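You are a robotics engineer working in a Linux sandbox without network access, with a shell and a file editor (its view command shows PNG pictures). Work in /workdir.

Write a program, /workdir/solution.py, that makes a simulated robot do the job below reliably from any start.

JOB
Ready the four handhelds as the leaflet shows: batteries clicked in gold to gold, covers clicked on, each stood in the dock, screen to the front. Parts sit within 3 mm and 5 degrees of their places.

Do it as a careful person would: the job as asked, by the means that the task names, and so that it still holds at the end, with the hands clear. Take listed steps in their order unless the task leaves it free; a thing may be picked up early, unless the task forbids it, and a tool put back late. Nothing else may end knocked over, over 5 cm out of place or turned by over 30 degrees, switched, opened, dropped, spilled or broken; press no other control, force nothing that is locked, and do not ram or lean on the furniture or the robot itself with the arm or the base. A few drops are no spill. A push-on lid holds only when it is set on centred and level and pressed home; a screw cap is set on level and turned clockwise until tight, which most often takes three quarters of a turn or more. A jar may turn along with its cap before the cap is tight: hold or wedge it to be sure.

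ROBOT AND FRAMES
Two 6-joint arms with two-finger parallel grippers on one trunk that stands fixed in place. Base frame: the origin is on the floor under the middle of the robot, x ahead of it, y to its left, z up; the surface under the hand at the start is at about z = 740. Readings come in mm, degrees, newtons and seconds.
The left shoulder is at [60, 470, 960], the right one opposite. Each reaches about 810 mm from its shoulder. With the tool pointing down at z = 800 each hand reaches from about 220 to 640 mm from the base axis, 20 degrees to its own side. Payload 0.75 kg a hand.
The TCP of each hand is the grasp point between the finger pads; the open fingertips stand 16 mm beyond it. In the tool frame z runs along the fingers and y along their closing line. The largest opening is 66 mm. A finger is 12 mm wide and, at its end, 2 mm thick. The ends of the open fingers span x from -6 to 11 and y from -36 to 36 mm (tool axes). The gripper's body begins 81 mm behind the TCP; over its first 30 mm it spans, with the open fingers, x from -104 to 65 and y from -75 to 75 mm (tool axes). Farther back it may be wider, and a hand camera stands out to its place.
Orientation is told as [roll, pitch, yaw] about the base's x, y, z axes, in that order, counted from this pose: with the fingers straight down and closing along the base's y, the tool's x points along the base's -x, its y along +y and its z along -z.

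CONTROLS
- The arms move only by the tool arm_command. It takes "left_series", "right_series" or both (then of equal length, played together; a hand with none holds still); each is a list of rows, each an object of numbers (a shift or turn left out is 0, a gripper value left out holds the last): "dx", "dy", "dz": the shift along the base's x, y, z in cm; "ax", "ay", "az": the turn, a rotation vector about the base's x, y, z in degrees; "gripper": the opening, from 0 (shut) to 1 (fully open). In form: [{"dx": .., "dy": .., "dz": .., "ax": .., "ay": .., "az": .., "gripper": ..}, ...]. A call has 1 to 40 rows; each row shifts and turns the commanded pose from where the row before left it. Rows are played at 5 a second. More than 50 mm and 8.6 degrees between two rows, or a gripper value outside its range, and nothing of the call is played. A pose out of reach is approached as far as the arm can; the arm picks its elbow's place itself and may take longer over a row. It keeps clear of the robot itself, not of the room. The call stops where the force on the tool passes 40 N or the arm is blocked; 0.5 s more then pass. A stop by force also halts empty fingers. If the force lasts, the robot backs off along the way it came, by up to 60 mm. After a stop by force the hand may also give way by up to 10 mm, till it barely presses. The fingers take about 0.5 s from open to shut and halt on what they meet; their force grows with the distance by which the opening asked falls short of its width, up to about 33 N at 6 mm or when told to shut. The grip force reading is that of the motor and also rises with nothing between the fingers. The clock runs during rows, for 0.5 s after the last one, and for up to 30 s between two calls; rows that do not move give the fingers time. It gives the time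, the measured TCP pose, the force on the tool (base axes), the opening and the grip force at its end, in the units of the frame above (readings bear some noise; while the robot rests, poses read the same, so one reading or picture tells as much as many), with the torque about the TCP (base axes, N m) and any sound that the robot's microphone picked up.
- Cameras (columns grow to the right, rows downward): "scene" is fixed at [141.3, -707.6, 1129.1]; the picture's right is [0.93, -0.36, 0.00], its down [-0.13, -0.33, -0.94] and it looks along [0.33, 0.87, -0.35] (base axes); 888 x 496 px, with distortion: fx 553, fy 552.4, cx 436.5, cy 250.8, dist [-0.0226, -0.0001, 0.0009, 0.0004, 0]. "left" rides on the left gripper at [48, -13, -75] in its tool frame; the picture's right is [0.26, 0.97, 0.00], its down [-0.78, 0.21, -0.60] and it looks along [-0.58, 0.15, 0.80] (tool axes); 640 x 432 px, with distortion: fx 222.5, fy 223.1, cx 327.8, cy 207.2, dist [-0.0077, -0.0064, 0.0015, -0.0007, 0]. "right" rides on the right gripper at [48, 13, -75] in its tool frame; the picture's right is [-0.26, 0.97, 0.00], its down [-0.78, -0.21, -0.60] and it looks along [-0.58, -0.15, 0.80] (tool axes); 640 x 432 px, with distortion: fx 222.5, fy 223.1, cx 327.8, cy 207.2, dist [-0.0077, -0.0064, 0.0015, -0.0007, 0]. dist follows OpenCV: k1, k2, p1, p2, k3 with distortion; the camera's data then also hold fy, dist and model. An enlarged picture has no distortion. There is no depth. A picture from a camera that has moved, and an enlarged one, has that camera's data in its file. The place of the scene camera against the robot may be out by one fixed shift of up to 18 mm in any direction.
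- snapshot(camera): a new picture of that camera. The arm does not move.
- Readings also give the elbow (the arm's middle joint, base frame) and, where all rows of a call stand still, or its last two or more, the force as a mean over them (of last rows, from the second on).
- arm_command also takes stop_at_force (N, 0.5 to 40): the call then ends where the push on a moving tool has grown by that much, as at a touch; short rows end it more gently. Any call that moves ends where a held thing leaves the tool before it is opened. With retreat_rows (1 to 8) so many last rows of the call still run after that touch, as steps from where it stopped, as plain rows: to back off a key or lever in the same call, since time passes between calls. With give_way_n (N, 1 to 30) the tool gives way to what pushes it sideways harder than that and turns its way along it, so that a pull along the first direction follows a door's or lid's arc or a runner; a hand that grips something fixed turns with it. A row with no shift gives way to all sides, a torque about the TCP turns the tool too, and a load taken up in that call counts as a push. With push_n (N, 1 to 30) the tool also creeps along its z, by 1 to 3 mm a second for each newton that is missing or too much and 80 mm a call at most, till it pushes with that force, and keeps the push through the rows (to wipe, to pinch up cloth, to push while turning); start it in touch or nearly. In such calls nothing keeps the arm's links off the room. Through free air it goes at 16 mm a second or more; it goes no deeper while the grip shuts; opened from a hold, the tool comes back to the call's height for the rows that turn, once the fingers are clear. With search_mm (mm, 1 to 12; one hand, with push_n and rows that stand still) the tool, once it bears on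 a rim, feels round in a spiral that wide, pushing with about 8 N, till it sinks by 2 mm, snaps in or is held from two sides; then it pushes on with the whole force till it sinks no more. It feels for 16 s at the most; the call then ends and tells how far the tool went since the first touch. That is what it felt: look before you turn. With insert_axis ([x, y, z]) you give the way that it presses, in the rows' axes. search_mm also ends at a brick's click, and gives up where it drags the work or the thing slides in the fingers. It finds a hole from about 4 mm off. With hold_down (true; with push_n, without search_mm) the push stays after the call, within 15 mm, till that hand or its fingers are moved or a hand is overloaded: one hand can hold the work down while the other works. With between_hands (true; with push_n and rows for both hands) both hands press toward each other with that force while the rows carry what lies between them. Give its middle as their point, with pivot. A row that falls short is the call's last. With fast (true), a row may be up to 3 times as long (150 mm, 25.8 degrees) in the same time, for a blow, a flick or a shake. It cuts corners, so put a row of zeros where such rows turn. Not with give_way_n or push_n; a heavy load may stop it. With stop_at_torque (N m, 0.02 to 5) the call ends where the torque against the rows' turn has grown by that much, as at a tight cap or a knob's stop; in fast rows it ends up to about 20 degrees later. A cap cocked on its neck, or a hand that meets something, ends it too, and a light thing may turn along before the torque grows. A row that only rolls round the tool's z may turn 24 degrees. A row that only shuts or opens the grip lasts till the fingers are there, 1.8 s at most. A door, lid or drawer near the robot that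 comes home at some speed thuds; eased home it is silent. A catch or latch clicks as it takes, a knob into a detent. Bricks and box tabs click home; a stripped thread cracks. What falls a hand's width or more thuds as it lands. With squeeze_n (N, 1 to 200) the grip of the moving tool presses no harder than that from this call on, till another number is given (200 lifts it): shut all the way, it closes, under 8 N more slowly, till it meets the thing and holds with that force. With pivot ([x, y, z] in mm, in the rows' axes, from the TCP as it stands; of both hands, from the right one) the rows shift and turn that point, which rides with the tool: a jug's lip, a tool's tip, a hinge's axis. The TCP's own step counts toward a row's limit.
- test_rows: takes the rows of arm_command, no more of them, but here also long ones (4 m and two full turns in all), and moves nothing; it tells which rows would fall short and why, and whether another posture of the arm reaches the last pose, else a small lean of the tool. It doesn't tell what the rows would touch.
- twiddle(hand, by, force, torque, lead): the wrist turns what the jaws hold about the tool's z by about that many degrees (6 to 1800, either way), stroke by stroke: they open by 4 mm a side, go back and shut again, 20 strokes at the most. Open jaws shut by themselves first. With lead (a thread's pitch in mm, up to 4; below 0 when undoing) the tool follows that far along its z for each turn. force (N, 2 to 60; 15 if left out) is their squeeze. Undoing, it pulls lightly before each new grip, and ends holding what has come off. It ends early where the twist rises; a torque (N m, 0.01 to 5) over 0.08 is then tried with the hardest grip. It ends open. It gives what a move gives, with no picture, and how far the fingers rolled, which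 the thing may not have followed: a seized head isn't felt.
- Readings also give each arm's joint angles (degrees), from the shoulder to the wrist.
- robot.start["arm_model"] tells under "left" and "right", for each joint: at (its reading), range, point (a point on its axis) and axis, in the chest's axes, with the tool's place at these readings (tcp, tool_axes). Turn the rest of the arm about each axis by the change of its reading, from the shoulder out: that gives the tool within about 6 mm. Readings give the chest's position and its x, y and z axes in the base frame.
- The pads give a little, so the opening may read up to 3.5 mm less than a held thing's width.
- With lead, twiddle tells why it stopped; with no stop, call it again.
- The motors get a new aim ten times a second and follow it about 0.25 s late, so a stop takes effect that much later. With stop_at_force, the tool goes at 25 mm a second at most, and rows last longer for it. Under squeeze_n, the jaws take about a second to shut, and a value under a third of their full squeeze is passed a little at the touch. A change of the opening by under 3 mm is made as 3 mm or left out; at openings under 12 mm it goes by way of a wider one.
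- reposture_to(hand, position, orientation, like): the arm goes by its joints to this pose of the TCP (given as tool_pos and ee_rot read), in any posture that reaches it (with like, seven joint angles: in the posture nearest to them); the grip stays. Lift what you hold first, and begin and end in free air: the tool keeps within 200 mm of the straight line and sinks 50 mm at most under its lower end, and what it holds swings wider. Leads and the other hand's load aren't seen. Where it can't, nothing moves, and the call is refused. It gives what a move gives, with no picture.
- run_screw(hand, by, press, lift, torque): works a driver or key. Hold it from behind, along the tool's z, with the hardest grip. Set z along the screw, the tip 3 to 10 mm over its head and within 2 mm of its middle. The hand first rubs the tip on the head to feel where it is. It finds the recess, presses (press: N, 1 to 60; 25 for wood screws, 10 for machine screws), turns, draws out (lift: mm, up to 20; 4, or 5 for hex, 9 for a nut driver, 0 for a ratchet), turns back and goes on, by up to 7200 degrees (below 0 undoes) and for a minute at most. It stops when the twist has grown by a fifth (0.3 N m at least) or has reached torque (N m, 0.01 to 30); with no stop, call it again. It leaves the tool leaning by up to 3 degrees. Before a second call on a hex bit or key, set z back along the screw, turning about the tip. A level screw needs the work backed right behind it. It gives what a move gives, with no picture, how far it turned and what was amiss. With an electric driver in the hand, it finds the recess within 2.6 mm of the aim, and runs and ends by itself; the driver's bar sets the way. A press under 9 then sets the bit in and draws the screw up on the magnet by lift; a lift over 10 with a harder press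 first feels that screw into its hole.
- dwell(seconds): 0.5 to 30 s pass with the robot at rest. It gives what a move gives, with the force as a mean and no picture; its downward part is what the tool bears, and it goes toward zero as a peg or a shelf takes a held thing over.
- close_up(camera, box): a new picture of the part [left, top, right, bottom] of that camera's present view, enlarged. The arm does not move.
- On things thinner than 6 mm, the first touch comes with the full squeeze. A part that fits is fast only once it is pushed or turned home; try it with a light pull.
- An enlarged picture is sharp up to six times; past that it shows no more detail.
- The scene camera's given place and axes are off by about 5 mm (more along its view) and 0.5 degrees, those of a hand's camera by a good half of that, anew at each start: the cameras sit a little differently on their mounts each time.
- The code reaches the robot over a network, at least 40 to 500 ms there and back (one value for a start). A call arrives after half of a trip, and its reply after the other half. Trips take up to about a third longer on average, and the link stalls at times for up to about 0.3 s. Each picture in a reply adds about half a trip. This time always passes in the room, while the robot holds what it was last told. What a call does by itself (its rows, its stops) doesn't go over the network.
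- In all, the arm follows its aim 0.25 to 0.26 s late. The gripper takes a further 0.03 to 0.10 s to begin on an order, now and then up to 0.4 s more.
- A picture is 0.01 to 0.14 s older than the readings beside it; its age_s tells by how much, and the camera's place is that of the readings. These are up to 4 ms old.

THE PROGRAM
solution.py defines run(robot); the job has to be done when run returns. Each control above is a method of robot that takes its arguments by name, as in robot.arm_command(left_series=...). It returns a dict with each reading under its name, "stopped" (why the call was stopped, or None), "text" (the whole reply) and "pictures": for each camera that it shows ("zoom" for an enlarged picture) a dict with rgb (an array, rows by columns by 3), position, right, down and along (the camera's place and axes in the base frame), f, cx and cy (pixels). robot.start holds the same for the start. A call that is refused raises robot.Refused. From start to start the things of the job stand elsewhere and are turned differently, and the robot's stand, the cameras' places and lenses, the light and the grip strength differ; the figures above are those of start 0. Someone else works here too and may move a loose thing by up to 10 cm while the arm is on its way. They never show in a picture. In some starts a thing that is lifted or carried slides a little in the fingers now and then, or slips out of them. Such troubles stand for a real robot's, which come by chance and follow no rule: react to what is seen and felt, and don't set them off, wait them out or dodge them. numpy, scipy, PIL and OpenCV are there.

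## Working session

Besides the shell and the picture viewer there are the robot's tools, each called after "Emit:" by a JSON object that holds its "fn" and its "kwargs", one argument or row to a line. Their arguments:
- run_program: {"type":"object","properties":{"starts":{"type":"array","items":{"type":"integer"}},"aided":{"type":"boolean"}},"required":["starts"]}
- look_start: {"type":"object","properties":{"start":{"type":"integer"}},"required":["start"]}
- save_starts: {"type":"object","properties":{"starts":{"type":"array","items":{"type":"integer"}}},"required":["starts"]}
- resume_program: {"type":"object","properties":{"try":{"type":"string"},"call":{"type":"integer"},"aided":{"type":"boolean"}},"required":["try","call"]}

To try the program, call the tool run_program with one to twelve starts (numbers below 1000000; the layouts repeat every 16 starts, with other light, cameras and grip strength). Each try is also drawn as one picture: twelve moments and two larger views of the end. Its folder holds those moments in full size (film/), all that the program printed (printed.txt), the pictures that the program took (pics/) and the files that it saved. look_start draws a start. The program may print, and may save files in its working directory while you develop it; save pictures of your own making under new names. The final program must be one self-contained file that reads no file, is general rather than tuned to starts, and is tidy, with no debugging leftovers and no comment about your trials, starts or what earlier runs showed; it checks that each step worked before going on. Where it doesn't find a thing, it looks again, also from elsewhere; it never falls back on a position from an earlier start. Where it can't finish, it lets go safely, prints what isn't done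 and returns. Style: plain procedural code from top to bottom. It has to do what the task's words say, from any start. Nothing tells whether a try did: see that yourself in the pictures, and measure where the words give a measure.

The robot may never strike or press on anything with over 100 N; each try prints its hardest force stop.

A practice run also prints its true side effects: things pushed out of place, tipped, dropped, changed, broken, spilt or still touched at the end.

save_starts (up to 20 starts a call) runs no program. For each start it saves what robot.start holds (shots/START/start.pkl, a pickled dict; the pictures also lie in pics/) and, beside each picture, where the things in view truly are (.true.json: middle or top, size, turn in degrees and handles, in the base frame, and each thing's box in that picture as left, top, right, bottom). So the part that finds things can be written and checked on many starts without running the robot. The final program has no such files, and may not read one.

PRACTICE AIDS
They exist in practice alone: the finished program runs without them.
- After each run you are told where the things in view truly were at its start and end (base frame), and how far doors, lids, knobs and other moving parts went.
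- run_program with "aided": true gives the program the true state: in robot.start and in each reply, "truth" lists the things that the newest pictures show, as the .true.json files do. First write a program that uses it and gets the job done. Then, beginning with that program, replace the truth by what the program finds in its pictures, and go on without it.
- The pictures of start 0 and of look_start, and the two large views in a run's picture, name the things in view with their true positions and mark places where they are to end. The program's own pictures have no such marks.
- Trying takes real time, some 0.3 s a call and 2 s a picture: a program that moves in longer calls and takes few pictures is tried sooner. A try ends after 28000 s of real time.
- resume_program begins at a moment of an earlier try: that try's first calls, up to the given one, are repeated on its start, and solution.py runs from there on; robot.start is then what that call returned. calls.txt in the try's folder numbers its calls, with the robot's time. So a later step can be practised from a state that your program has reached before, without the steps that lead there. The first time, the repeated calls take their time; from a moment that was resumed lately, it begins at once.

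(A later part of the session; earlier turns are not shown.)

```bash
cd /workdir; cat src/1_base.py src/2_vision.py
```

```text
"""Readies four handhelds: batteries in, covers on, each stood in the dock.

Lengths are in mm and poses are 4x4 matrices in the base frame. Things are found by fitting the
edges of small models to hand-camera pictures. The same pictures calibrate the soft arms.
"""
from itertools import combinations, islice, permutations, product

import cv2
import numpy as np

DEG = np.pi / 180
TABLE = 740.0
SIDE = {"left": 1.0, "right": -1.0}
OTHER = {"left": "right", "right": "left"}

ARMS = {}       # hand -> readings, calibration and what it holds
THINGS = []     # what lies or stands on the table, each a dict with kind and pose
CLICKED = []    # the kinds of the parts that were heard to click in
MISSES = []     # the poses at which a thing could not be got hold of
GROUND = []     # points at which things were found to lie on the table


class Mishap(Exception):
    """A step did not work: the table has to be looked over before going on."""


# ---------------------------------------------------------------- poses

def rot(vector):
    return cv2.Rodrigues(np.asarray(vector, float))[0]


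def rotvec(matrix):
    return cv2.Rodrigues(np.ascontiguousarray(matrix[:3, :3]))[0].ravel()


def pose(rotation, position):
    result = np.eye(4)
    result[:3, :3], result[:3, 3] = rotation, position
    return result


def frame(x=0.0, y=0.0, z=0.0, roll=0.0, pitch=0.0, yaw=0.0):
    return pose(rot([0, 0, yaw * DEG]) @ rot([0, pitch * DEG, 0]) @ rot([roll * DEG, 0, 0]), [x, y, z])


def inv(p):
    return pose(p[:3, :3].T, -p[:3, :3].T @ p[:3, 3])


def apply(p, points):
    return np.asarray(points) @ p[:3, :3].T + p[:3, 3]


def shifted(p, vector):
    return pose(p[:3, :3], p[:3, 3] + vector)


def raised(p, height):
    return shifted(p, [0, 0, height])


def nudged(p, step):
    """The pose after a shift and a turn about its own origin, both in the outer axes."""
    return pose(rot(step[3:]) @ p[:3, :3], p[:3, 3] + step[:3])


def difference(a, b):
    """The step that nudges b onto a."""
    return np.r_[a[:3, 3] - b[:3, 3], rotvec(a[:3, :3] @ b[:3, :3].T)]


def distance(a, b):
    return np.linalg.norm(a[:3, 3] - b[:3, 3])


def angle(a, b):
    return np.linalg.norm(difference(a, b)[3:]) / DEG


def unit(vectors):
    return vectors / (np.linalg.norm(vectors, axis=-1, keepdims=True) + 1e-12)


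# ---------------------------------------------------------------- the arms

DOWN = frame(pitch=180)
UPPER_ARM, FOREARM, HAND = np.array([59.55, 0.0, 300.0]), 300.0, 199.8
JOINT_MIN = np.radians([-175, -104, 16, -175, 8, -175])
JOINT_MAX = np.radians([175, 70, 178, 175, 126, 175])

# Calibration of one arm: joint offsets, sag per N m, shift of the base, the camera's turn on its mount.
OFFSET, SAG, SHIFT, MOUNT = slice(0, 6), slice(6, 12), slice(12, 15), slice(15, 18)
CAL_START = np.r_[np.zeros(6), np.radians([0, 0, -0.12, -0.4, -0.4, 0]), np.zeros(6)]
CAL_SPREAD = np.r_[np.radians([0.8, 0.8, 0.8, 3, 3, 3, 0.01, 0.04, 0.08, 0.3, 0.2, 0.01]),
                   [6, 6, 5], np.radians([0.25, 0.25, 0.25])]


def shoulder(hand):
    return np.array([60.0, 470.0 * SIDE[hand], 960.0])


def chain(hand, q):
    """The tool's pose, and a point on the axis and the axis of every joint."""
    s = -SIDE[hand]
    r1 = rot([0, 0, s * q[0]])
    r3 = r1 @ rot([0, q[1] + q[2], 0])
    r4 = r3 @ rot([0, 0, s * q[3]])
    r6 = r4 @ rot([0, q[4], 0]) @ rot([0, 0, s * q[5]])
    base = shoulder(hand)
    elbow = base + r1 @ rot([0, q[1], 0]) @ UPPER_ARM
    wrist = elbow + r3[:, 2] * FOREARM
    axes = np.array([[0, 0, s], r1[:, 1], r1[:, 1], s * r3[:, 2], r4[:, 1], s * r6[:, 2]])
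    return pose(r6, wrist + r6[:, 2] * HAND), np.array([base, base, elbow, wrist, wrist, wrist]), axes


def joints_for(hand, tool):
    """Joint angles of the nominal arm, elbow up; beyond its reach the arm is stretched."""
    s = -SIDE[hand]
    wrist = tool[:3, 3] - HAND * tool[:3, 2] - shoulder(hand)
    upper, crook = np.linalg.norm(UPPER_ARM), np.arctan2(UPPER_ARM[0], UPPER_ARM[2])
    bend = np.arccos(np.clip((wrist @ wrist - upper ** 2 - FOREARM ** 2) / (2 * upper * FOREARM), -1, 1))
    q1 = np.arctan2(wrist[1], wrist[0])
    q2 = (np.arctan2(np.hypot(*wrist[:2]), wrist[2]) - crook
          - np.arctan2(FOREARM * np.sin(bend), upper + FOREARM * np.cos(bend)))
    q3 = bend + crook
    m = (rot([0, 0, q1]) @ rot([0, q2 + q3, 0])).T @ tool[:3, :3]
    return np.array([s * q1, q2, q3, s * np.arctan2(m[1, 2], m[0, 2]), np.arccos(np.clip(m[2, 2], -1, 1)),
                     s * np.arctan2(m[2, 1], -m[2, 0])])


def weight_torques(hand, q):
    tool, points, axes = chain(hand, q)
    centres = np.array([(points[1] + points[2]) / 2, (points[2] + points[3]) / 2, apply(tool, [-10, 0, -115])])
    weights = np.array([7.8, 7.4, 7.4]) * (np.array([1, 2, 5]) >= np.arange(6)[:, None])
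    levers = np.einsum("jk,jki->ji", weights, centres - points[:, None]) / 1000
    return levers[:, 0] * axes[:, 1] - levers[:, 1] * axes[:, 0]


def joint_errors(hand, q):
    cal = ARMS[hand]["cal"]
    return cal[OFFSET] + cal[SAG] * weight_torques(hand, q)


def tool_at(hand, q):
    """Where the tool truly is when the joints read q."""
    return shifted(chain(hand, q + joint_errors(hand, q))[0], ARMS[hand]["cal"][SHIFT])


def tool_now(hand):
    return tool_at(hand, ARMS[hand]["q"])


def mount(hand):
    arm = ARMS[hand]
    return nudged(arm["mount"], np.r_[arm["mount shift"], arm["cal"][MOUNT]])


def solve(hand, tool):
    """What the joints have to read for the tool to be truly at this pose."""
    q = joints_for(hand, shifted(tool, -ARMS[hand]["cal"][SHIFT]))
    return q - joint_errors(hand, q)


def spare(hand, tool):
    """Degrees left at the tightest joint, or mm left of the arm's length if that is less."""
    cal = ARMS[hand]["cal"]
    tool = shifted(tool, -cal[SHIFT])
    q = joints_for(hand, tool) - cal[OFFSET]
    length = np.linalg.norm(UPPER_ARM) + FOREARM - np.linalg.norm(apply(tool, [0, 0, -HAND]) - shoulder(hand))
    return min((q - JOINT_MIN).min() / DEG, (JOINT_MAX - q).min() / DEG, length)


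def read_tool(reply, hand):
    return frame(*reply[hand + "_tool_pos"], *reply[hand + "_ee_rot"]) @ DOWN


def read_camera(picture):
    u, _, vt = np.linalg.svd(np.array([picture["right"], picture["down"], picture["along"]]).T)
    return pose(u @ vt, picture["position"])


def take_readings(reply):
    for hand, arm in ARMS.items():
        arm.update(q=joints_for(hand, read_tool(reply, hand)), width=reply[hand + "_grip_width"],
                   force=np.array(reply[hand + "_force"]))
    return reply


def start_arms(start):
    for hand in SIDE:
        picture = start["pictures"][hand]
        ARMS[hand] = {"cal": CAL_START.copy(), "mount": inv(read_tool(start, hand)) @ read_camera(picture),
                      "mount shift": np.zeros(3), "lens": (picture["f"], np.array([picture["cx"], picture["cy"]])),
                      "held": None, "grasp": None, "clicked": False, "adrift": True}
    take_readings(start)
    for hand, arm in ARMS.items():
        arm["aim"] = aim_for(hand, arm["q"])


# ---------------------------------------------------------------- shapes

# Cross-sections of a finger from its tip back: z, range of x, range of y beyond half the opening.
FINGER = [(14.5, (-2, 9), (0, 2.8)), (-17, (-13, 15.5), (2, 16)), (-33, (-19, 21), (3, 24)),
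          (-52, (-23, 27), (3, 27)), (-78, (-30, 26), (0, 34))]

SIZE = {"handheld": np.array([55.8, 148, 20]), "battery": np.array([36, 58, 14.0]),
        "cover": np.array([45, 67, 12.5]), "dock": np.array([364, 106, 18.0])}
PARTS = ["battery", "cover"]
SEAT = {"battery": frame(0, 6, 12), "cover": frame(0, 6, 16.3)}     # in the handheld; +y is its gold, upper end
CUP_SIZE = np.array([72, 36, 42.0])
CUPS = [frame(88 * (k - 1.5), 4, 50.3, roll=-12) for k in range(4)]  # middle of each rim; -y is the dock's front
WALLS = [(0, 70.5, 34.6, 45), (90, 34.6, 70.5, 42), (180, 70.5, 34.6, 38), (270, 34.6, 70.5, 42)]
HALF_TURN = frame(yaw=180)
OVER = frame(pitch=180)                                              # turns a handheld over about its length
SLOTS = [cup @ frame(z=40, roll=90) @ OVER for cup in CUPS]          # a handheld that stands in the cup
LEAN = frame(0, -74, -1.2, roll=3) @ frame(0, 74)                    # how it leans there when it is let go
YELLOW, BLUE, LIGHT, DARK = range(4)                                 # colours; the first three are also picture channels
COLOUR = {"handheld": YELLOW, "battery": BLUE, "cover": DARK, "dock": DARK}

# Labels, panels and contacts as boxes that just stand out of a thing: middle, size and colour.
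PATCHES = {"handheld": [((0, -52, 10), (34, 12, 0.4), LIGHT), ((0, 6, 10), (36, 58, 0.4), DARK),
                        ((0, 0, -10), (47, 137, 0.4), DARK)],
           "battery": [((0, -8, 7), (23, 31, 0.4), LIGHT), ((0, 23.2, 1.2), (28, 12, 12), LIGHT)]}


def finger_sections(width, side):
    return np.array([[[x, side * (width / 2 + y), z] for x in xs for y in ys] for z, xs, ys in FINGER])


def boxes_of(thing, at=None):
    """The thing as solid boxes, each a pose and a size."""
    at = thing["pose"] if at is None else at
    boxes = [(at, SIZE[thing["kind"]])] + [(at @ SEAT[part], SIZE[part]) for part in thing["parts"]]
    if thing["kind"] == "dock":
        boxes += [(at @ cup @ frame(z=-CUP_SIZE[2] / 2), CUP_SIZE) for cup in CUPS]
    return boxes


def box_points(at, size, step):
    """Points on the surface of a box."""
    grid = np.array(list(product(*[np.linspace(-1, 1, 2 + int(side / step)) for side in size])))
    return apply(at, grid[np.abs(grid).max(1) == 1] * size / 2)


def coloured_boxes(kind, parts, at):
    """A thing as boxes, each a pose, a size and a colour."""
    boxes = [(*box, COLOUR[kind]) for box in boxes_of(new_thing(kind, at))]
    boxes += [(at @ frame(*middle), np.array(size), colour) for middle, size, colour in PATCHES.get(kind, [])]
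    return boxes + [box for part in parts for box in coloured_boxes(part, [], at @ SEAT[part])]


def skin_of(thing):
    """Points strewn evenly over the thing's surface, with their outward directions and colours."""
    boxes, rng, skin = coloured_boxes(thing["kind"], thing["parts"], frame()), np.random.default_rng(0), []
    for (at, size, colour), out in product(boxes, np.r_[np.eye(3), -np.eye(3)]):
        count = 130 * size[out == 0].prod() / SIZE[thing["kind"]][:2].prod()
        for point in apply(at, np.where(out, out, rng.uniform(-1, 1, (round(count), 3))) * size / 2):
            if all((np.abs(apply(inv(other), point)) > extent / 2 - 0.01).any() for other, extent, _ in boxes):
                skin.append((point, at[:3, :3] @ out, colour))
    return [np.array(column) for column in zip(*skin)]


def outline_edges(at, size, radius, channel, sign, foot=1.0):
    """Edges of a rounded box, seen where they form its outline; foot weighs those of the underside."""
    edges, half, axes = [], size / 2 - radius, np.eye(3)
    for k, si, sj in product(range(3), (-1, 1), (-1, 1)):
        n1, n2 = si * axes[(k + 1) % 3], sj * axes[(k + 2) % 3]
        middle, along = (n1 + n2) * half, axes[k] * half
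        weight = foot if (n1 + n2)[2] < 0 else 1.0
        if weight:
            edges.append((apply(at, middle - along), apply(at, middle + along), at[:3, :3] @ n1, at[:3, :3] @ n2,
                          radius, True, channel, sign, weight))
    return edges


def patch_edges(at, width, length, channel, sign, sides=4):
    """Edges of a rectangle on a face that looks along the z of at; the fourth side is the one at +y."""
    half = np.array([width, length, 0]) / 2
    edges = []
    for out in np.array([[1, 0, 0], [-1, 0, 0], [0, -1, 0], [0, 1, 0]])[:sides]:
        along = np.abs(out[[1, 0, 2]]) * half
        edges.append((apply(at, out * half - along), apply(at, out * half + along), at[:3, 2], at[:3, :3] @ out,
                      0.0, False, channel, sign, 1.0))
    return edges


def battery_edges(at):
    edges = outline_edges(at, SIZE["battery"], 1.4, BLUE, 1) + patch_edges(at @ frame(0, -8, 7.1), 22.2, 30.2, BLUE, -1)
    for x in (-10, 0, 10):
        edges += patch_edges(at @ frame(x, 23.5, 7.2), 6.1, 11, BLUE, -1, sides=3)
    return edges


def cover_edges(at):
    edges = outline_edges(at, SIZE["cover"], 1.5, LIGHT, -1, foot=0.15)
    for y in (-12, -6, 0, 6, 12):
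        edges += patch_edges(at @ frame(0, y, 6.75), 24, 1.6, LIGHT, 1)[2:]
    return edges


def underside_edges(kind):
    """From below, a battery shows only the gold on its end, and a cover the dark inner walls of its hollow."""
    if kind == "battery":
        gold = [edge for x in (-10, 0, 10) for edge in patch_edges(frame(x, 29.1, roll=-90), 6.1, 11, BLUE, -1, sides=2)]
        return outline_edges(OVER, SIZE[kind], 1.4, BLUE, 1) + gold
    edges = outline_edges(OVER, SIZE[kind], 1.5, LIGHT, -1, foot=0.15)
    for turn in range(0, 360, 90):
        length, depth = (37.5, 60) if turn % 180 == 0 else (60, 37.5)
        edges += patch_edges(frame(yaw=turn) @ frame(0, depth / 2, -1.5, roll=90), length - 4, 9.5, LIGHT, -1)[2:]
    return edges


def handheld_edges(parts):
    edges = (outline_edges(frame(), SIZE["handheld"], 4.5, YELLOW, 1)
             + patch_edges(frame(0, -52, 10.1), 34.1, 12.1, YELLOW, -1)             # the label
             + patch_edges(OVER @ frame(0, 0, 10.1), 46.8, 136.6, YELLOW, -1)       # the front panel
             + patch_edges(OVER @ frame(0, 30.4, 10.1), 42.2, 66.6, LIGHT, 1)       # the screen
             + patch_edges(OVER @ frame(0, -15.9, 10.1), 26, 9.4, YELLOW, 1))       # the orange key
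    if "cover" in parts:
        return edges + cover_edges(SEAT["cover"])
    if "battery" in parts:
        return edges + battery_edges(SEAT["battery"])
    edges += patch_edges(frame(0, 6.1, 4.9), 36.6, 58.4, YELLOW, -1)
    for x in (-10, 0, 10):
        edges += patch_edges(frame(x, 29.5, 5.2), 6.1, 9.1, LIGHT, 1)
    return edges


def dock_edges():
    edges = outline_edges(frame(z=1), SIZE["dock"] - [0, 0, 2], 4, LIGHT, -1, foot=0.15)
    for cup in CUPS:
        for turn, width, depth, height in WALLS:
            wall = cup @ frame(yaw=turn) @ frame(0, -depth / 2, -height / 2, roll=90)
            edges += patch_edges(wall, width, height, LIGHT, -1)[2 * bool(turn % 180):]
        edges += patch_edges(cup @ frame(0, -17.5, -17.3, roll=90), 14, 14, LIGHT, -1)       # the number
        for x in (-10, 0, 10):
            edges += patch_edges(cup @ frame(x, 0, -33.5), 4.5, 4.5, YELLOW, 1)              # the contacts
    return edges


def sample_edges(edges, step):
    """Edges as arrays of points along them."""
    counts = [max(2, int(np.linalg.norm(e[1] - e[0]) / step)) for e in edges]
    start, end, *rest = [np.repeat(np.array(column), counts, axis=0) for column in zip(*edges)]
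    share = np.concatenate([(np.arange(n) + 0.75) / (n + 0.5) for n in counts])[:, None]
    model = dict(zip(("n1", "n2", "radius", "outline", "channel", "sign", "weight"), rest))
    return dict(model, point=start + share * (end - start), along=unit(end - start))
< truncated lines 349-470 >
...   """The model's edge points that no solid hides, in the camera's frame, with their outward directions."""
    local = inv(view["camera"]) @ at
    point = apply(local, model["point"])
    along, n1, n2 = [model[key] @ local[:3, :3].T for key in ("along", "n1", "n2")]
    ray = unit(point)
    a, b = (n1 * ray).sum(1), (n2 * ray).sum(1)
    out = unit(np.cross(along, ray))
    out *= np.sign((out * (n2 + n1 * model["outline"][:, None])).sum(1))[:, None]
    point = point + out * model["radius"][:, None]
    index = np.nonzero(np.where(model["outline"], a * b < 0, a < -0.12) & (point[:, 2] > 15))[0]
    index = index[~hidden(view["camera"][:3, 3], apply(view["camera"], point[index]), boxes)]
    return index, point[index], out[index]


def contrasts(view, model, at, boxes, steps):
    """The contrast across the model's edges after each of these steps, which are in its own axes."""
    index, point, out = facing_edges(view, model, at, boxes)
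    if lookup(view["free"], project(view, point)).sum() < 8:
        return np.zeros(len(steps))
    keep = slice(None, None, 1 + len(index) // 130)
    index, point, out = index[keep], point[keep], out[keep]
    local = inv(view["camera"]) @ at
    shift, turn = steps[:, :3] @ local[:3, :3].T, steps[:, 3:] @ local[:3, :3].T
    pixels = project(view, point + shift[:, None] + np.cross(turn[:, None], point - local[:3, 3]))
    across = unit(out[:, :2]) * np.maximum(1.5, np.clip(0.2 * steps[:, :3].max(), 0.7, 5) * view["f"] / point[:, 2:])
    channel = model["channel"][index]
    step = lookup(view["image"], pixels - across, channel) - lookup(view["image"], pixels + across, channel)
    return np.where(lookup(view["free"], pixels), np.tanh(step * model["sign"][index] / CONTRAST[channel]), 0.15).sum(1)


def rough_fit(views, model, at, boxes, spread):
    """Tries poses within the spread, in narrowing rounds, for the best contrast across the edges."""
    for scale in (2.0, 0.8, 0.3):
        steps = SCATTER * spread * scale
        at = at @ nudged(frame(), steps[sum(contrasts(view, model, at, boxes, steps) for view in views).argmax()])
    return at


def find_edges(view, model, at, boxes, reach):
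    """Searches the picture across each visible edge point; gives the finds and how many were sought."""
    index, point, out = facing_edges(view, model, at, boxes)
    pixels = project(view, point)
    free = lookup(view["free"], pixels)
    index, pixels, out = index[free], pixels[free], out[free]
    if not len(index):
        return index, pixels, out, 0
    across, offsets, rows = unit(out[:, :2]), np.arange(-reach - 2.0, reach + 3), np.arange(len(index))
    profile = 0
    for aside in (-1.5, 0, 1.5):
        line = (pixels + aside * across[:, ::-1] * [1, -1])[:, None] + offsets[:, None] * across[:, None]
        profile = profile + cv2.remap(view["image"], line.astype(np.float32), None, cv2.INTER_LINEAR,
                                      borderMode=cv2.BORDER_REPLICATE)[rows, :, model["channel"][index]]
    slope = (profile[:, :-2] - profile[:, 2:]) / 6 * model["sign"][index][:, None]
    left, middle, right, offsets = slope[:, :-2], slope[:, 1:-1], slope[:, 2:], offsets[2:-2]
    peak = (middle >= left) & (middle > right) & (middle > 0.025)
    merit = np.sqrt(np.where(peak, middle, 0)) * np.exp(-0.5 * (offsets / reach) ** 2)
    k = merit.argmax(1)
    left, middle, right, found = left[rows, k], middle[rows, k], right[rows, k], peak[rows, k]
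    offset = offsets[k] + 0.5 * (left - right) / np.minimum(left - 2 * middle + right, -1e-9)
    return index[found], (pixels + offset[:, None] * across)[found], out[found], len(index)


def edge_errors(view, model, at, index, pixels, out):
    """Pixel distances of the finds from the model's edges, and how a nudge of the model changes them."""
    camera = view["camera"]
    point = apply(at, model["point"][index])
    ray = np.c_[(pixels - view["centre"]) / view["f"], np.ones(len(index))]
    normal = unit(np.cross(model["along"][index] @ at[:3, :3].T @ camera[:3, :3], ray))
    normal *= np.sign((normal * out).sum(1))[:, None]
    local = apply(inv(camera), point)
    scale = view["f"] / local[:, 2] / np.linalg.norm(normal[:, :2], axis=1)
    slope = normal @ camera[:3, :3].T * scale[:, None]
    error = ((normal * local).sum(1) + model["radius"][index]) * scale
    return error, np.c_[slope, np.cross(point - at[:3, 3], slope)]


def fine_fit(views, model, at, boxes, guess, spread, reaches):
    """Least-squares fit of the edges, held to the guess by the spread."""
    axes = np.kron(np.eye(2), guess[:3, :3])
    prior = axes @ np.diag(spread ** -2.0) @ axes.T
    for reach in reaches:
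        finds = [find_edges(view, model, at, boxes, reach) for view in views]
        index, sought = np.concatenate([find[0] for find in finds]), sum(find[3] for find in finds)
        if len(index) < 10:
            return {"pose": at, "share": 0.0, "count": 0}
        for k in range(3):
            errors = [edge_errors(view, model, at, *find[:3]) for view, find in zip(views, finds)]
            error, slope = map(np.concatenate, zip(*errors))
            noise = max(0.6, reach / (3 + 2 * k))
            weight = model["weight"][index] / (noise ** 2 + error ** 2) / 4
            info = slope.T @ (slope * weight[:, None])
            at = nudged(at, -np.linalg.solve(info + prior, slope.T @ (weight * error) + prior @ difference(at, guess)))
    count = (np.abs(error) < np.maximum(1.0, 0.5 * np.linalg.norm(slope[:, :3], axis=1))).sum()
    return {"pose": at, "share": count / sought, "count": count, "info": info}


def spread_of(x, y, z, roll, pitch, yaw):
    """How far a guess may be off, in mm and degrees along the thing's own axes."""
    return np.array([x, y, z, roll * DEG, pitch * DEG, yaw * DEG])


def locate(views, thing, guess, spread, scope=1.0):
    """Fits the thing to the views near the guess, but not onto another of its kind; the scope widens the search."""
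    from_below = all(apply(inv(guess), view["camera"][:3, 3])[2] < 0 for view in views)
    model, own = model_of(thing, from_below)
    others = [box for other in THINGS if other is not thing and distance(other["pose"], guess) > 8
              for box in boxes_of(other)]
    at = rough_fit(views, model, guess, others + [(guess @ place, size) for place, size in own], spread * scope)
    for reaches in ((7, 4), (3, 3)):
        fit = fine_fit(views, model, at, others + [(at @ place, size) for place, size in own], guess, spread, reaches)
        at = fit["pose"]
    if any(distance(at, place) < 7 for place in other_places(thing)):
        fit.update(count=0, share=0.0)
    faint = thing["kind"] == "dock" or thing["kind"] in PARTS and (thing["on"] or from_below)
    fit["good"] = fit["count"] >= 14 and fit["share"] > (0.9 if fit["count"] < 24 else 0.5 if faint else 0.65)
    fit["merit"] = fit["count"] * fit["share"] ** 2
    return fit


def search(view, thing, spread):
    guess = flat(thing, thing["pose"]) if thing["kind"] == "dock" else thing["pose"]
    return max((locate([view], thing, guess, spread, scope) for scope in (1, 0.5, 1.6)), key=lambda fit: fit["merit"])


def start_sketch(view):
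    """Sorts the view's pixels by colour, and starts a sketch of what is known with the bare table."""
    yellow, _, light = np.moveaxis(view["image"], 2, 0)
    table = view["free"] & (light >= np.percentile(light[view["free"]], 70))
    yellow, light = yellow - np.median(yellow[table]), light - np.median(light[table])
    view["colours"] = np.select([yellow > 0.27, yellow < 0.11 * light - 0.14, light < -0.45], [YELLOW, BLUE, DARK], LIGHT)
    pixels = np.dstack(np.indices(light.shape)[::-1])
    view["rays"] = np.dstack([(pixels - view["centre"]) / view["f"], np.ones(light.shape)]) @ view["camera"][:3, :3].T
    view["depth"] = view["free"] * (view["camera"][2, 3] - TABLE) / np.maximum(-view["rays"][..., 2], 0.01)
    view["sketch"] = np.full(light.shape, LIGHT)


def sketch(view, thing):
    """Adds the thing's colours and depth to the view's sketch."""
    for at, size, colour in coloured_boxes(thing["kind"], thing["parts"], thing["pose"]):
        corners = project(view, apply(inv(view["camera"]), box_points(at, size, 1000)))
        (left, top), (right, bottom) = np.maximum([corners.min(0), corners.max(0) + 2], 0).astype(int)
        area = np.s_[top:bottom, left:right]
        depth = entry(view["camera"][:3, 3], view["rays"][area], at, size)
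        view["sketch"][area][depth < view["depth"][area]] = colour
        view["depth"][area] = np.minimum(depth, view["depth"][area])


def sketch_floor(view):
    """Adds the dark areas that run out of the picture: they lie beyond the table, or show better in another view."""
    dark = np.uint8(view["free"] & (view["colours"] == DARK) & (view["sketch"] != DARK))
    labels = cv2.connectedComponents(cv2.morphologyEx(dark, cv2.MORPH_OPEN, np.ones((5, 5), np.uint8)))[1]
    border = np.r_[labels[3], labels[-4], labels[:, 3], labels[:, -4]]
    view["sketch"][np.isin(labels, border[border > 0])] = DARK


def gains(views, skin, poses):
    """For a thing at each of the poses: how much more of the views the sketches would get right, and how much they would change."""
    points, outs, colours = skin
    result = np.zeros((2, len(poses)))
    for view in views:
        local = inv(view["camera"]) @ poses
        seen = points @ local[:, :3, :3].swapaxes(1, 2) + local[:, None, :3, 3]
        facing = np.linalg.inv(local)[:, :3, 3] @ outs.T - (points * outs).sum(1)
        pixels, depth = project(view, seen), np.maximum(seen[..., 2], 5)
        shown, known = lookup(view["colours"], pixels), lookup(view["sketch"], pixels)
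        area = np.maximum(facing, 0) / depth ** 3 * (depth < lookup(view["depth"], pixels)) * (known != colours)
        result += [(area * (shown == colours) - area * (shown == known)).sum(1), area.sum(1)]
    return result


def candidates(view, kind, height, colours):
    """Places where a patch of these colours and the kind's size shows in the view, laid flat at this height, but not in its sketch."""
    cell = 6 if kind == "dock" else 4
    x, y = np.meshgrid(np.arange(120, 800, cell), np.arange(-760, 760, cell))
    local = apply(inv(view["camera"]), np.dstack([x, y, np.full(x.shape, height)]))
    near = np.linalg.norm(local, axis=2) < 2.3 * (view["camera"][2, 3] - height)
    fresh = view["free"] & np.isin(view["colours"], colours) & (view["colours"] != view["sketch"])
    value = np.float32(lookup(fresh, project(view, local)) & near)
    half = SIZE[kind][:2] / 2
    radius = int(np.hypot(*half) / cell) + 4
    u, v = np.mgrid[-radius:radius + 1, -radius:radius + 1][::-1] * cell
    yaws, scores = np.arange(0, 180, 5 if kind == "dock" else 10), []
    for cos, sin in zip(np.cos(yaws * DEG), np.sin(yaws * DEG)):
        beyond = np.maximum(np.abs(u * cos + v * sin) - half[0], np.abs(v * cos - u * sin) - half[1])
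        inside, ring = beyond < 0, (beyond > cell) & (beyond < 3.5 * cell)
        kernel = (inside / inside.sum() - ring / ring.sum()).astype(np.float32)
        scores.append(cv2.filter2D(value, -1, kernel, borderType=cv2.BORDER_CONSTANT))
    score, best, result = np.max(scores, 0), np.argmax(scores, 0), []
    while score.max() > 0.25 and len(result) < (1 if kind == "dock" else 8):
        k = np.unravel_index(score.argmax(), score.shape)
        result.append(frame(x[k], y[k], height - SIZE[kind][2] / 3, yaw=yaws[best[k]]))
        score[np.hypot(x - x[k], y - y[k]) < 40] = 0
    return result


def calibrate_mount(hand, views):
    """Places the camera against the fingers, whose outline shows in the brightest of many views."""
    edges, half = [], views[0]["width"] / 2
    for s in (-1, 1):
        near, far = np.array([8.4, s * half, 13.9]), np.array([-1.2, s * half, 13.9])
        for a, b, out in ((near + [0, s * 2.36, 0], [14.8, s * (half + 15.3), -17.1], [1, 0, 1]),
                          (near, far, [0, -s, 1]), (far, [-17.7, s * (half + 4.5), -32.1], [0, -s, 0])):
            edges.append((a, np.array(b), [-0.6, 0, -0.8], out, 0.0, False, LIGHT, -1, 1.0))
    view = dict(views[0], image=np.max([v["image"] for v in views], 0), camera=ARMS[hand]["mount"],
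                free=np.ones_like(views[0]["free"]))
    model, spread = sample_edges(edges, 1.5), spread_of(5, 5, 5, 0.05, 0.05, 0.05)
    fit = fine_fit([view], model, rough_fit([view], model, frame(), [], spread), [], frame(), spread, (10, 6, 4, 3, 3))
    if fit["share"] > 0.5:
        ARMS[hand]["mount shift"] = -fit["pose"][:3, 3]
    return fit["share"] > 0.5


def calibrate_arms(views):
    """Adjusts both arms' calibration and the things' places so that all sightings agree."""
    hands, n = list(ARMS), len(CAL_START)
    first_view = 2 * n + 3 * len(THINGS)
    shake = np.tile(spread_of(0.8, 0.8, 0.6, 0.2, 0.2, 0.1), len(views))
    prior = np.r_[np.tile(CAL_SPREAD, 2), np.tile(spread_of(100, 100, 30, 0, 0, 30)[[0, 1, 5]], len(THINGS)), shake] ** -2
    column = {id(thing): 2 * n + 3 * k for k, thing in enumerate(THINGS)}
    blocks = []
    for k, view in enumerate(views):
        hand, q = view["hand"], view["q"]
        tool, points, axes = chain(hand, q)
        camera = tool_at(hand, q) @ mount(hand)
        joints = np.r_[np.cross(axes, camera[:3, 3] - points).T, axes.T]
        by_cal = np.c_[joints, joints * weight_torques(hand, q), np.eye(6)[:, :3], np.r_[np.zeros((3, 3)), tool[:3, :3]]]
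        for sighting in view["sightings"]:
            thing, seen, lever, rows = sighting["thing"], camera @ sighting["local"], np.eye(6), np.zeros((6, len(prior)))
            lever[:3, 3:] = np.cross(np.eye(3), seen[:3, 3] - camera[:3, 3]).T
            rows[:, n * hands.index(hand):][:, :n] = lever @ by_cal
            rows[:, first_view + 6 * k:][:, :6] = lever
            rows[:, column[id(thing)]:][:, :3] = -np.eye(6)[:, [0, 1, 5]]
            root = np.linalg.cholesky(sighting["info"] + 1e-6 * np.eye(6)).T
            blocks.append((root @ rows, root @ difference(seen, thing["pose"])))
    if not blocks:
        return
    rows, errors = np.array([b[0] for b in blocks]), np.array([b[1] for b in blocks])
    strayed = np.zeros(len(prior))
    strayed[:2 * n] = np.concatenate([ARMS[hand]["cal"] - CAL_START for hand in hands])
    weight = np.ones(len(blocks))
    for _ in range(5):
        weighted = (rows * weight[:, None, None]).reshape(-1, len(prior)).T
        step = -np.linalg.solve(weighted @ rows.reshape(-1, len(prior)) + np.diag(prior),
                                weighted @ errors.ravel() + prior * strayed)
        weight = 1 / (1 + ((rows @ step + errors) ** 2).sum(1) / 12)
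    for k, hand in enumerate(hands):
        ARMS[hand]["cal"] = ARMS[hand]["cal"] + step[n * k:n * k + n]
    for thing in THINGS:
        x, y, yaw = step[column[id(thing)]:][:3]
        thing["pose"] = nudged(thing["pose"], np.array([x, y, 0, 0, 0, yaw]))
    for view in views:
        update_view(view)
```

```bash
cd /workdir; sed -n 347,409p src/1_base.py; sed -n 1,64p src/2_vision.py
```

```text
    model = dict(zip(("n1", "n2", "radius", "outline", "channel", "sign", "weight"), rest))
    return dict(model, point=start + share * (end - start), along=unit(end - start))


def model_of(thing, from_below=False):
    """The thing's edge points, and the boxes by which it hides its own edges."""
    kind, parts = thing["kind"], thing["parts"]
    if kind == "handheld":
        rim = [(frame(22.5 * s, 0, 8), np.array([8, 100, 4])) for s in (-1, 1)]
        rim += [(frame(0, 6.1 + 33.4 * s, 8), np.array([50, 8, 4])) for s in (-1, 1)]
        solid = [(frame(z=-2.5), np.array([51, 143, 11]))] + [(SEAT[part], SIZE[part] - 1.6) for part in parts[-1:]]
        return sample_edges(handheld_edges(parts), 3), rim + solid
    if kind == "dock":
        walls = [(cup @ frame(yaw=turn) @ frame(0, 3 - depth / 2, -height / 2 - 1), np.array([width - 2, 4, height]))
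                 for cup in CUPS for turn, width, depth, height in WALLS]
        return sample_edges(dock_edges(), 4), walls
    if from_below:
        return sample_edges(underside_edges(kind), 3), []
    return sample_edges(battery_edges(frame()) if kind == "battery" else cover_edges(frame()), 3), []


def new_thing(kind, at, parts=(), slot=None, on=None):
    """A handheld may have parts and stand in a slot of the dock; a thing that is not seated may be on another."""
    return {"kind": kind, "pose": at, "parts": list(parts), "slot": slot, "on": on}


def things(kind):
    return [thing for thing in THINGS if thing["kind"] == kind]


def other_places(thing):
    """The poses of the other things of its kind, loose or fitted."""
    fitted = [other["pose"] @ SEAT[thing["kind"]] for other in THINGS if thing["kind"] in other["parts"]]
    return fitted + [other["pose"] for other in things(thing["kind"]) if other is not thing]


def docked():
    return [handheld for handheld in things("handheld") if handheld["slot"] is not None]


def undocked():
    return [handheld for handheld in things("handheld") if handheld["parts"] == PARTS and handheld["slot"] is None]


def slot_pose(slot):
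    return things("dock")[0]["pose"] @ SLOTS[slot]


def forget(thing):
    THINGS[:] = [other for other in THINGS if other is not thing]


def inset(at):
    """How far the pose lies within the area that is known to be table."""
    return cv2.pointPolygonTest(cv2.convexHull(np.float32(GROUND)), (float(at[0, 3]), float(at[1, 3])), True)


def flat(thing, at):
    """The pose of the thing when it lies level on the table near this pose, with the same face up."""
    level = frame(at[0, 3], at[1, 3], yaw=np.arctan2(-at[0, 1], at[1, 1]) / DEG, pitch=180 * (at[2, 2] < 0))
    return raised(level, TABLE - min(place[2, 3] - size[2] / 2 for place, size in boxes_of(thing, level)))


# ---------------------------------------------------------------- seeing

CONTRAST = np.array([0.5, 0.35, 0.45])
RAIL = 0.78     # the gripper's rail hides what lies farther below the optical axis than this slope
SCATTER = np.random.default_rng(0).uniform(-1, 1, (900, 6)) * (np.arange(900) > 0)[:, None]


def make_view(hand, picture):
    """A picture as yellowness, blueness and brightness, with the pixels that the fingers leave free."""
    rgb = cv2.GaussianBlur(picture["rgb"].astype(np.float32), (0, 0), 0.8)
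    total = rgb.sum(2) + 30
    yellow = 3 * (rgb[..., :2].mean(2) - rgb[..., 2]) / total
    arm = ARMS[hand]
    view = {"hand": hand, "q": arm["q"], "width": arm["width"], "image": np.dstack([yellow, -yellow, np.log(total)]),
            "f": picture["f"], "centre": np.array([picture["cx"], picture["cy"]])}
    update_view(view)
    return view


def update_view(view):
    """Places the view's camera by the present calibration and masks the gripper."""
    hand = view["hand"]
    view["camera"] = tool_at(hand, view["q"]) @ mount(hand)
    free = np.ones(view["image"].shape[:2], np.uint8)
    free[max(0, int(view["centre"][1] + RAIL * view["f"])):] = 0
    for side in (-1, 1):
        corners = project(view, apply(inv(mount(hand)), finger_sections(view["width"], side)))
        for k in range(len(corners) - 1):
            hull = cv2.convexHull(corners[k:k + 2].reshape(-1, 2).round().astype(np.int32))
            cv2.fillConvexPoly(free, hull, 0)
    free = cv2.erode(free, np.ones((5, 5), np.uint8), borderValue=0)
    view["free"] = free.astype(bool)


def project(view, points):
    return points[..., :2] / np.maximum(points[..., 2:], 5.0) * view["f"] + view["centre"]


def lookup(image, pixels, *channel):
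    column = np.clip(pixels[..., 0] + 0.5, 0, image.shape[1] - 1).astype(int)
    row = np.clip(pixels[..., 1] + 0.5, 0, image.shape[0] - 1).astype(int)
    return image[(row, column, *channel)]


def entry(eye, rays, at, size):
    """At what multiple of its length each ray from the eye enters the box; infinite if it passes by."""
    start, rays = apply(inv(at), eye), rays @ at[:3, :3] + 1e-9
    a, b = (-size / 2 - start) / rays, (size / 2 - start) / rays
    enter, leave = np.minimum(a, b).max(-1), np.maximum(a, b).min(-1)
    return np.where((enter < leave) & (leave > 0), enter, np.inf)


def hidden(eye, points, boxes):
    result = np.zeros(len(points), bool)
    for at, size in boxes:
        result |= entry(eye, points - eye, at, size) < 1
    return result


def facing_edges(view, model, at, boxes):
    """The model's edge points that no solid hides, in the camera's frame, with their outward directions."""
    local = inv(view["camera"]) @ at
    point = apply(local, model["point"])
    along, n1, n2 = [model[key] @ local[:3, :3].T for key in ("along", "n1", "n2")]
```

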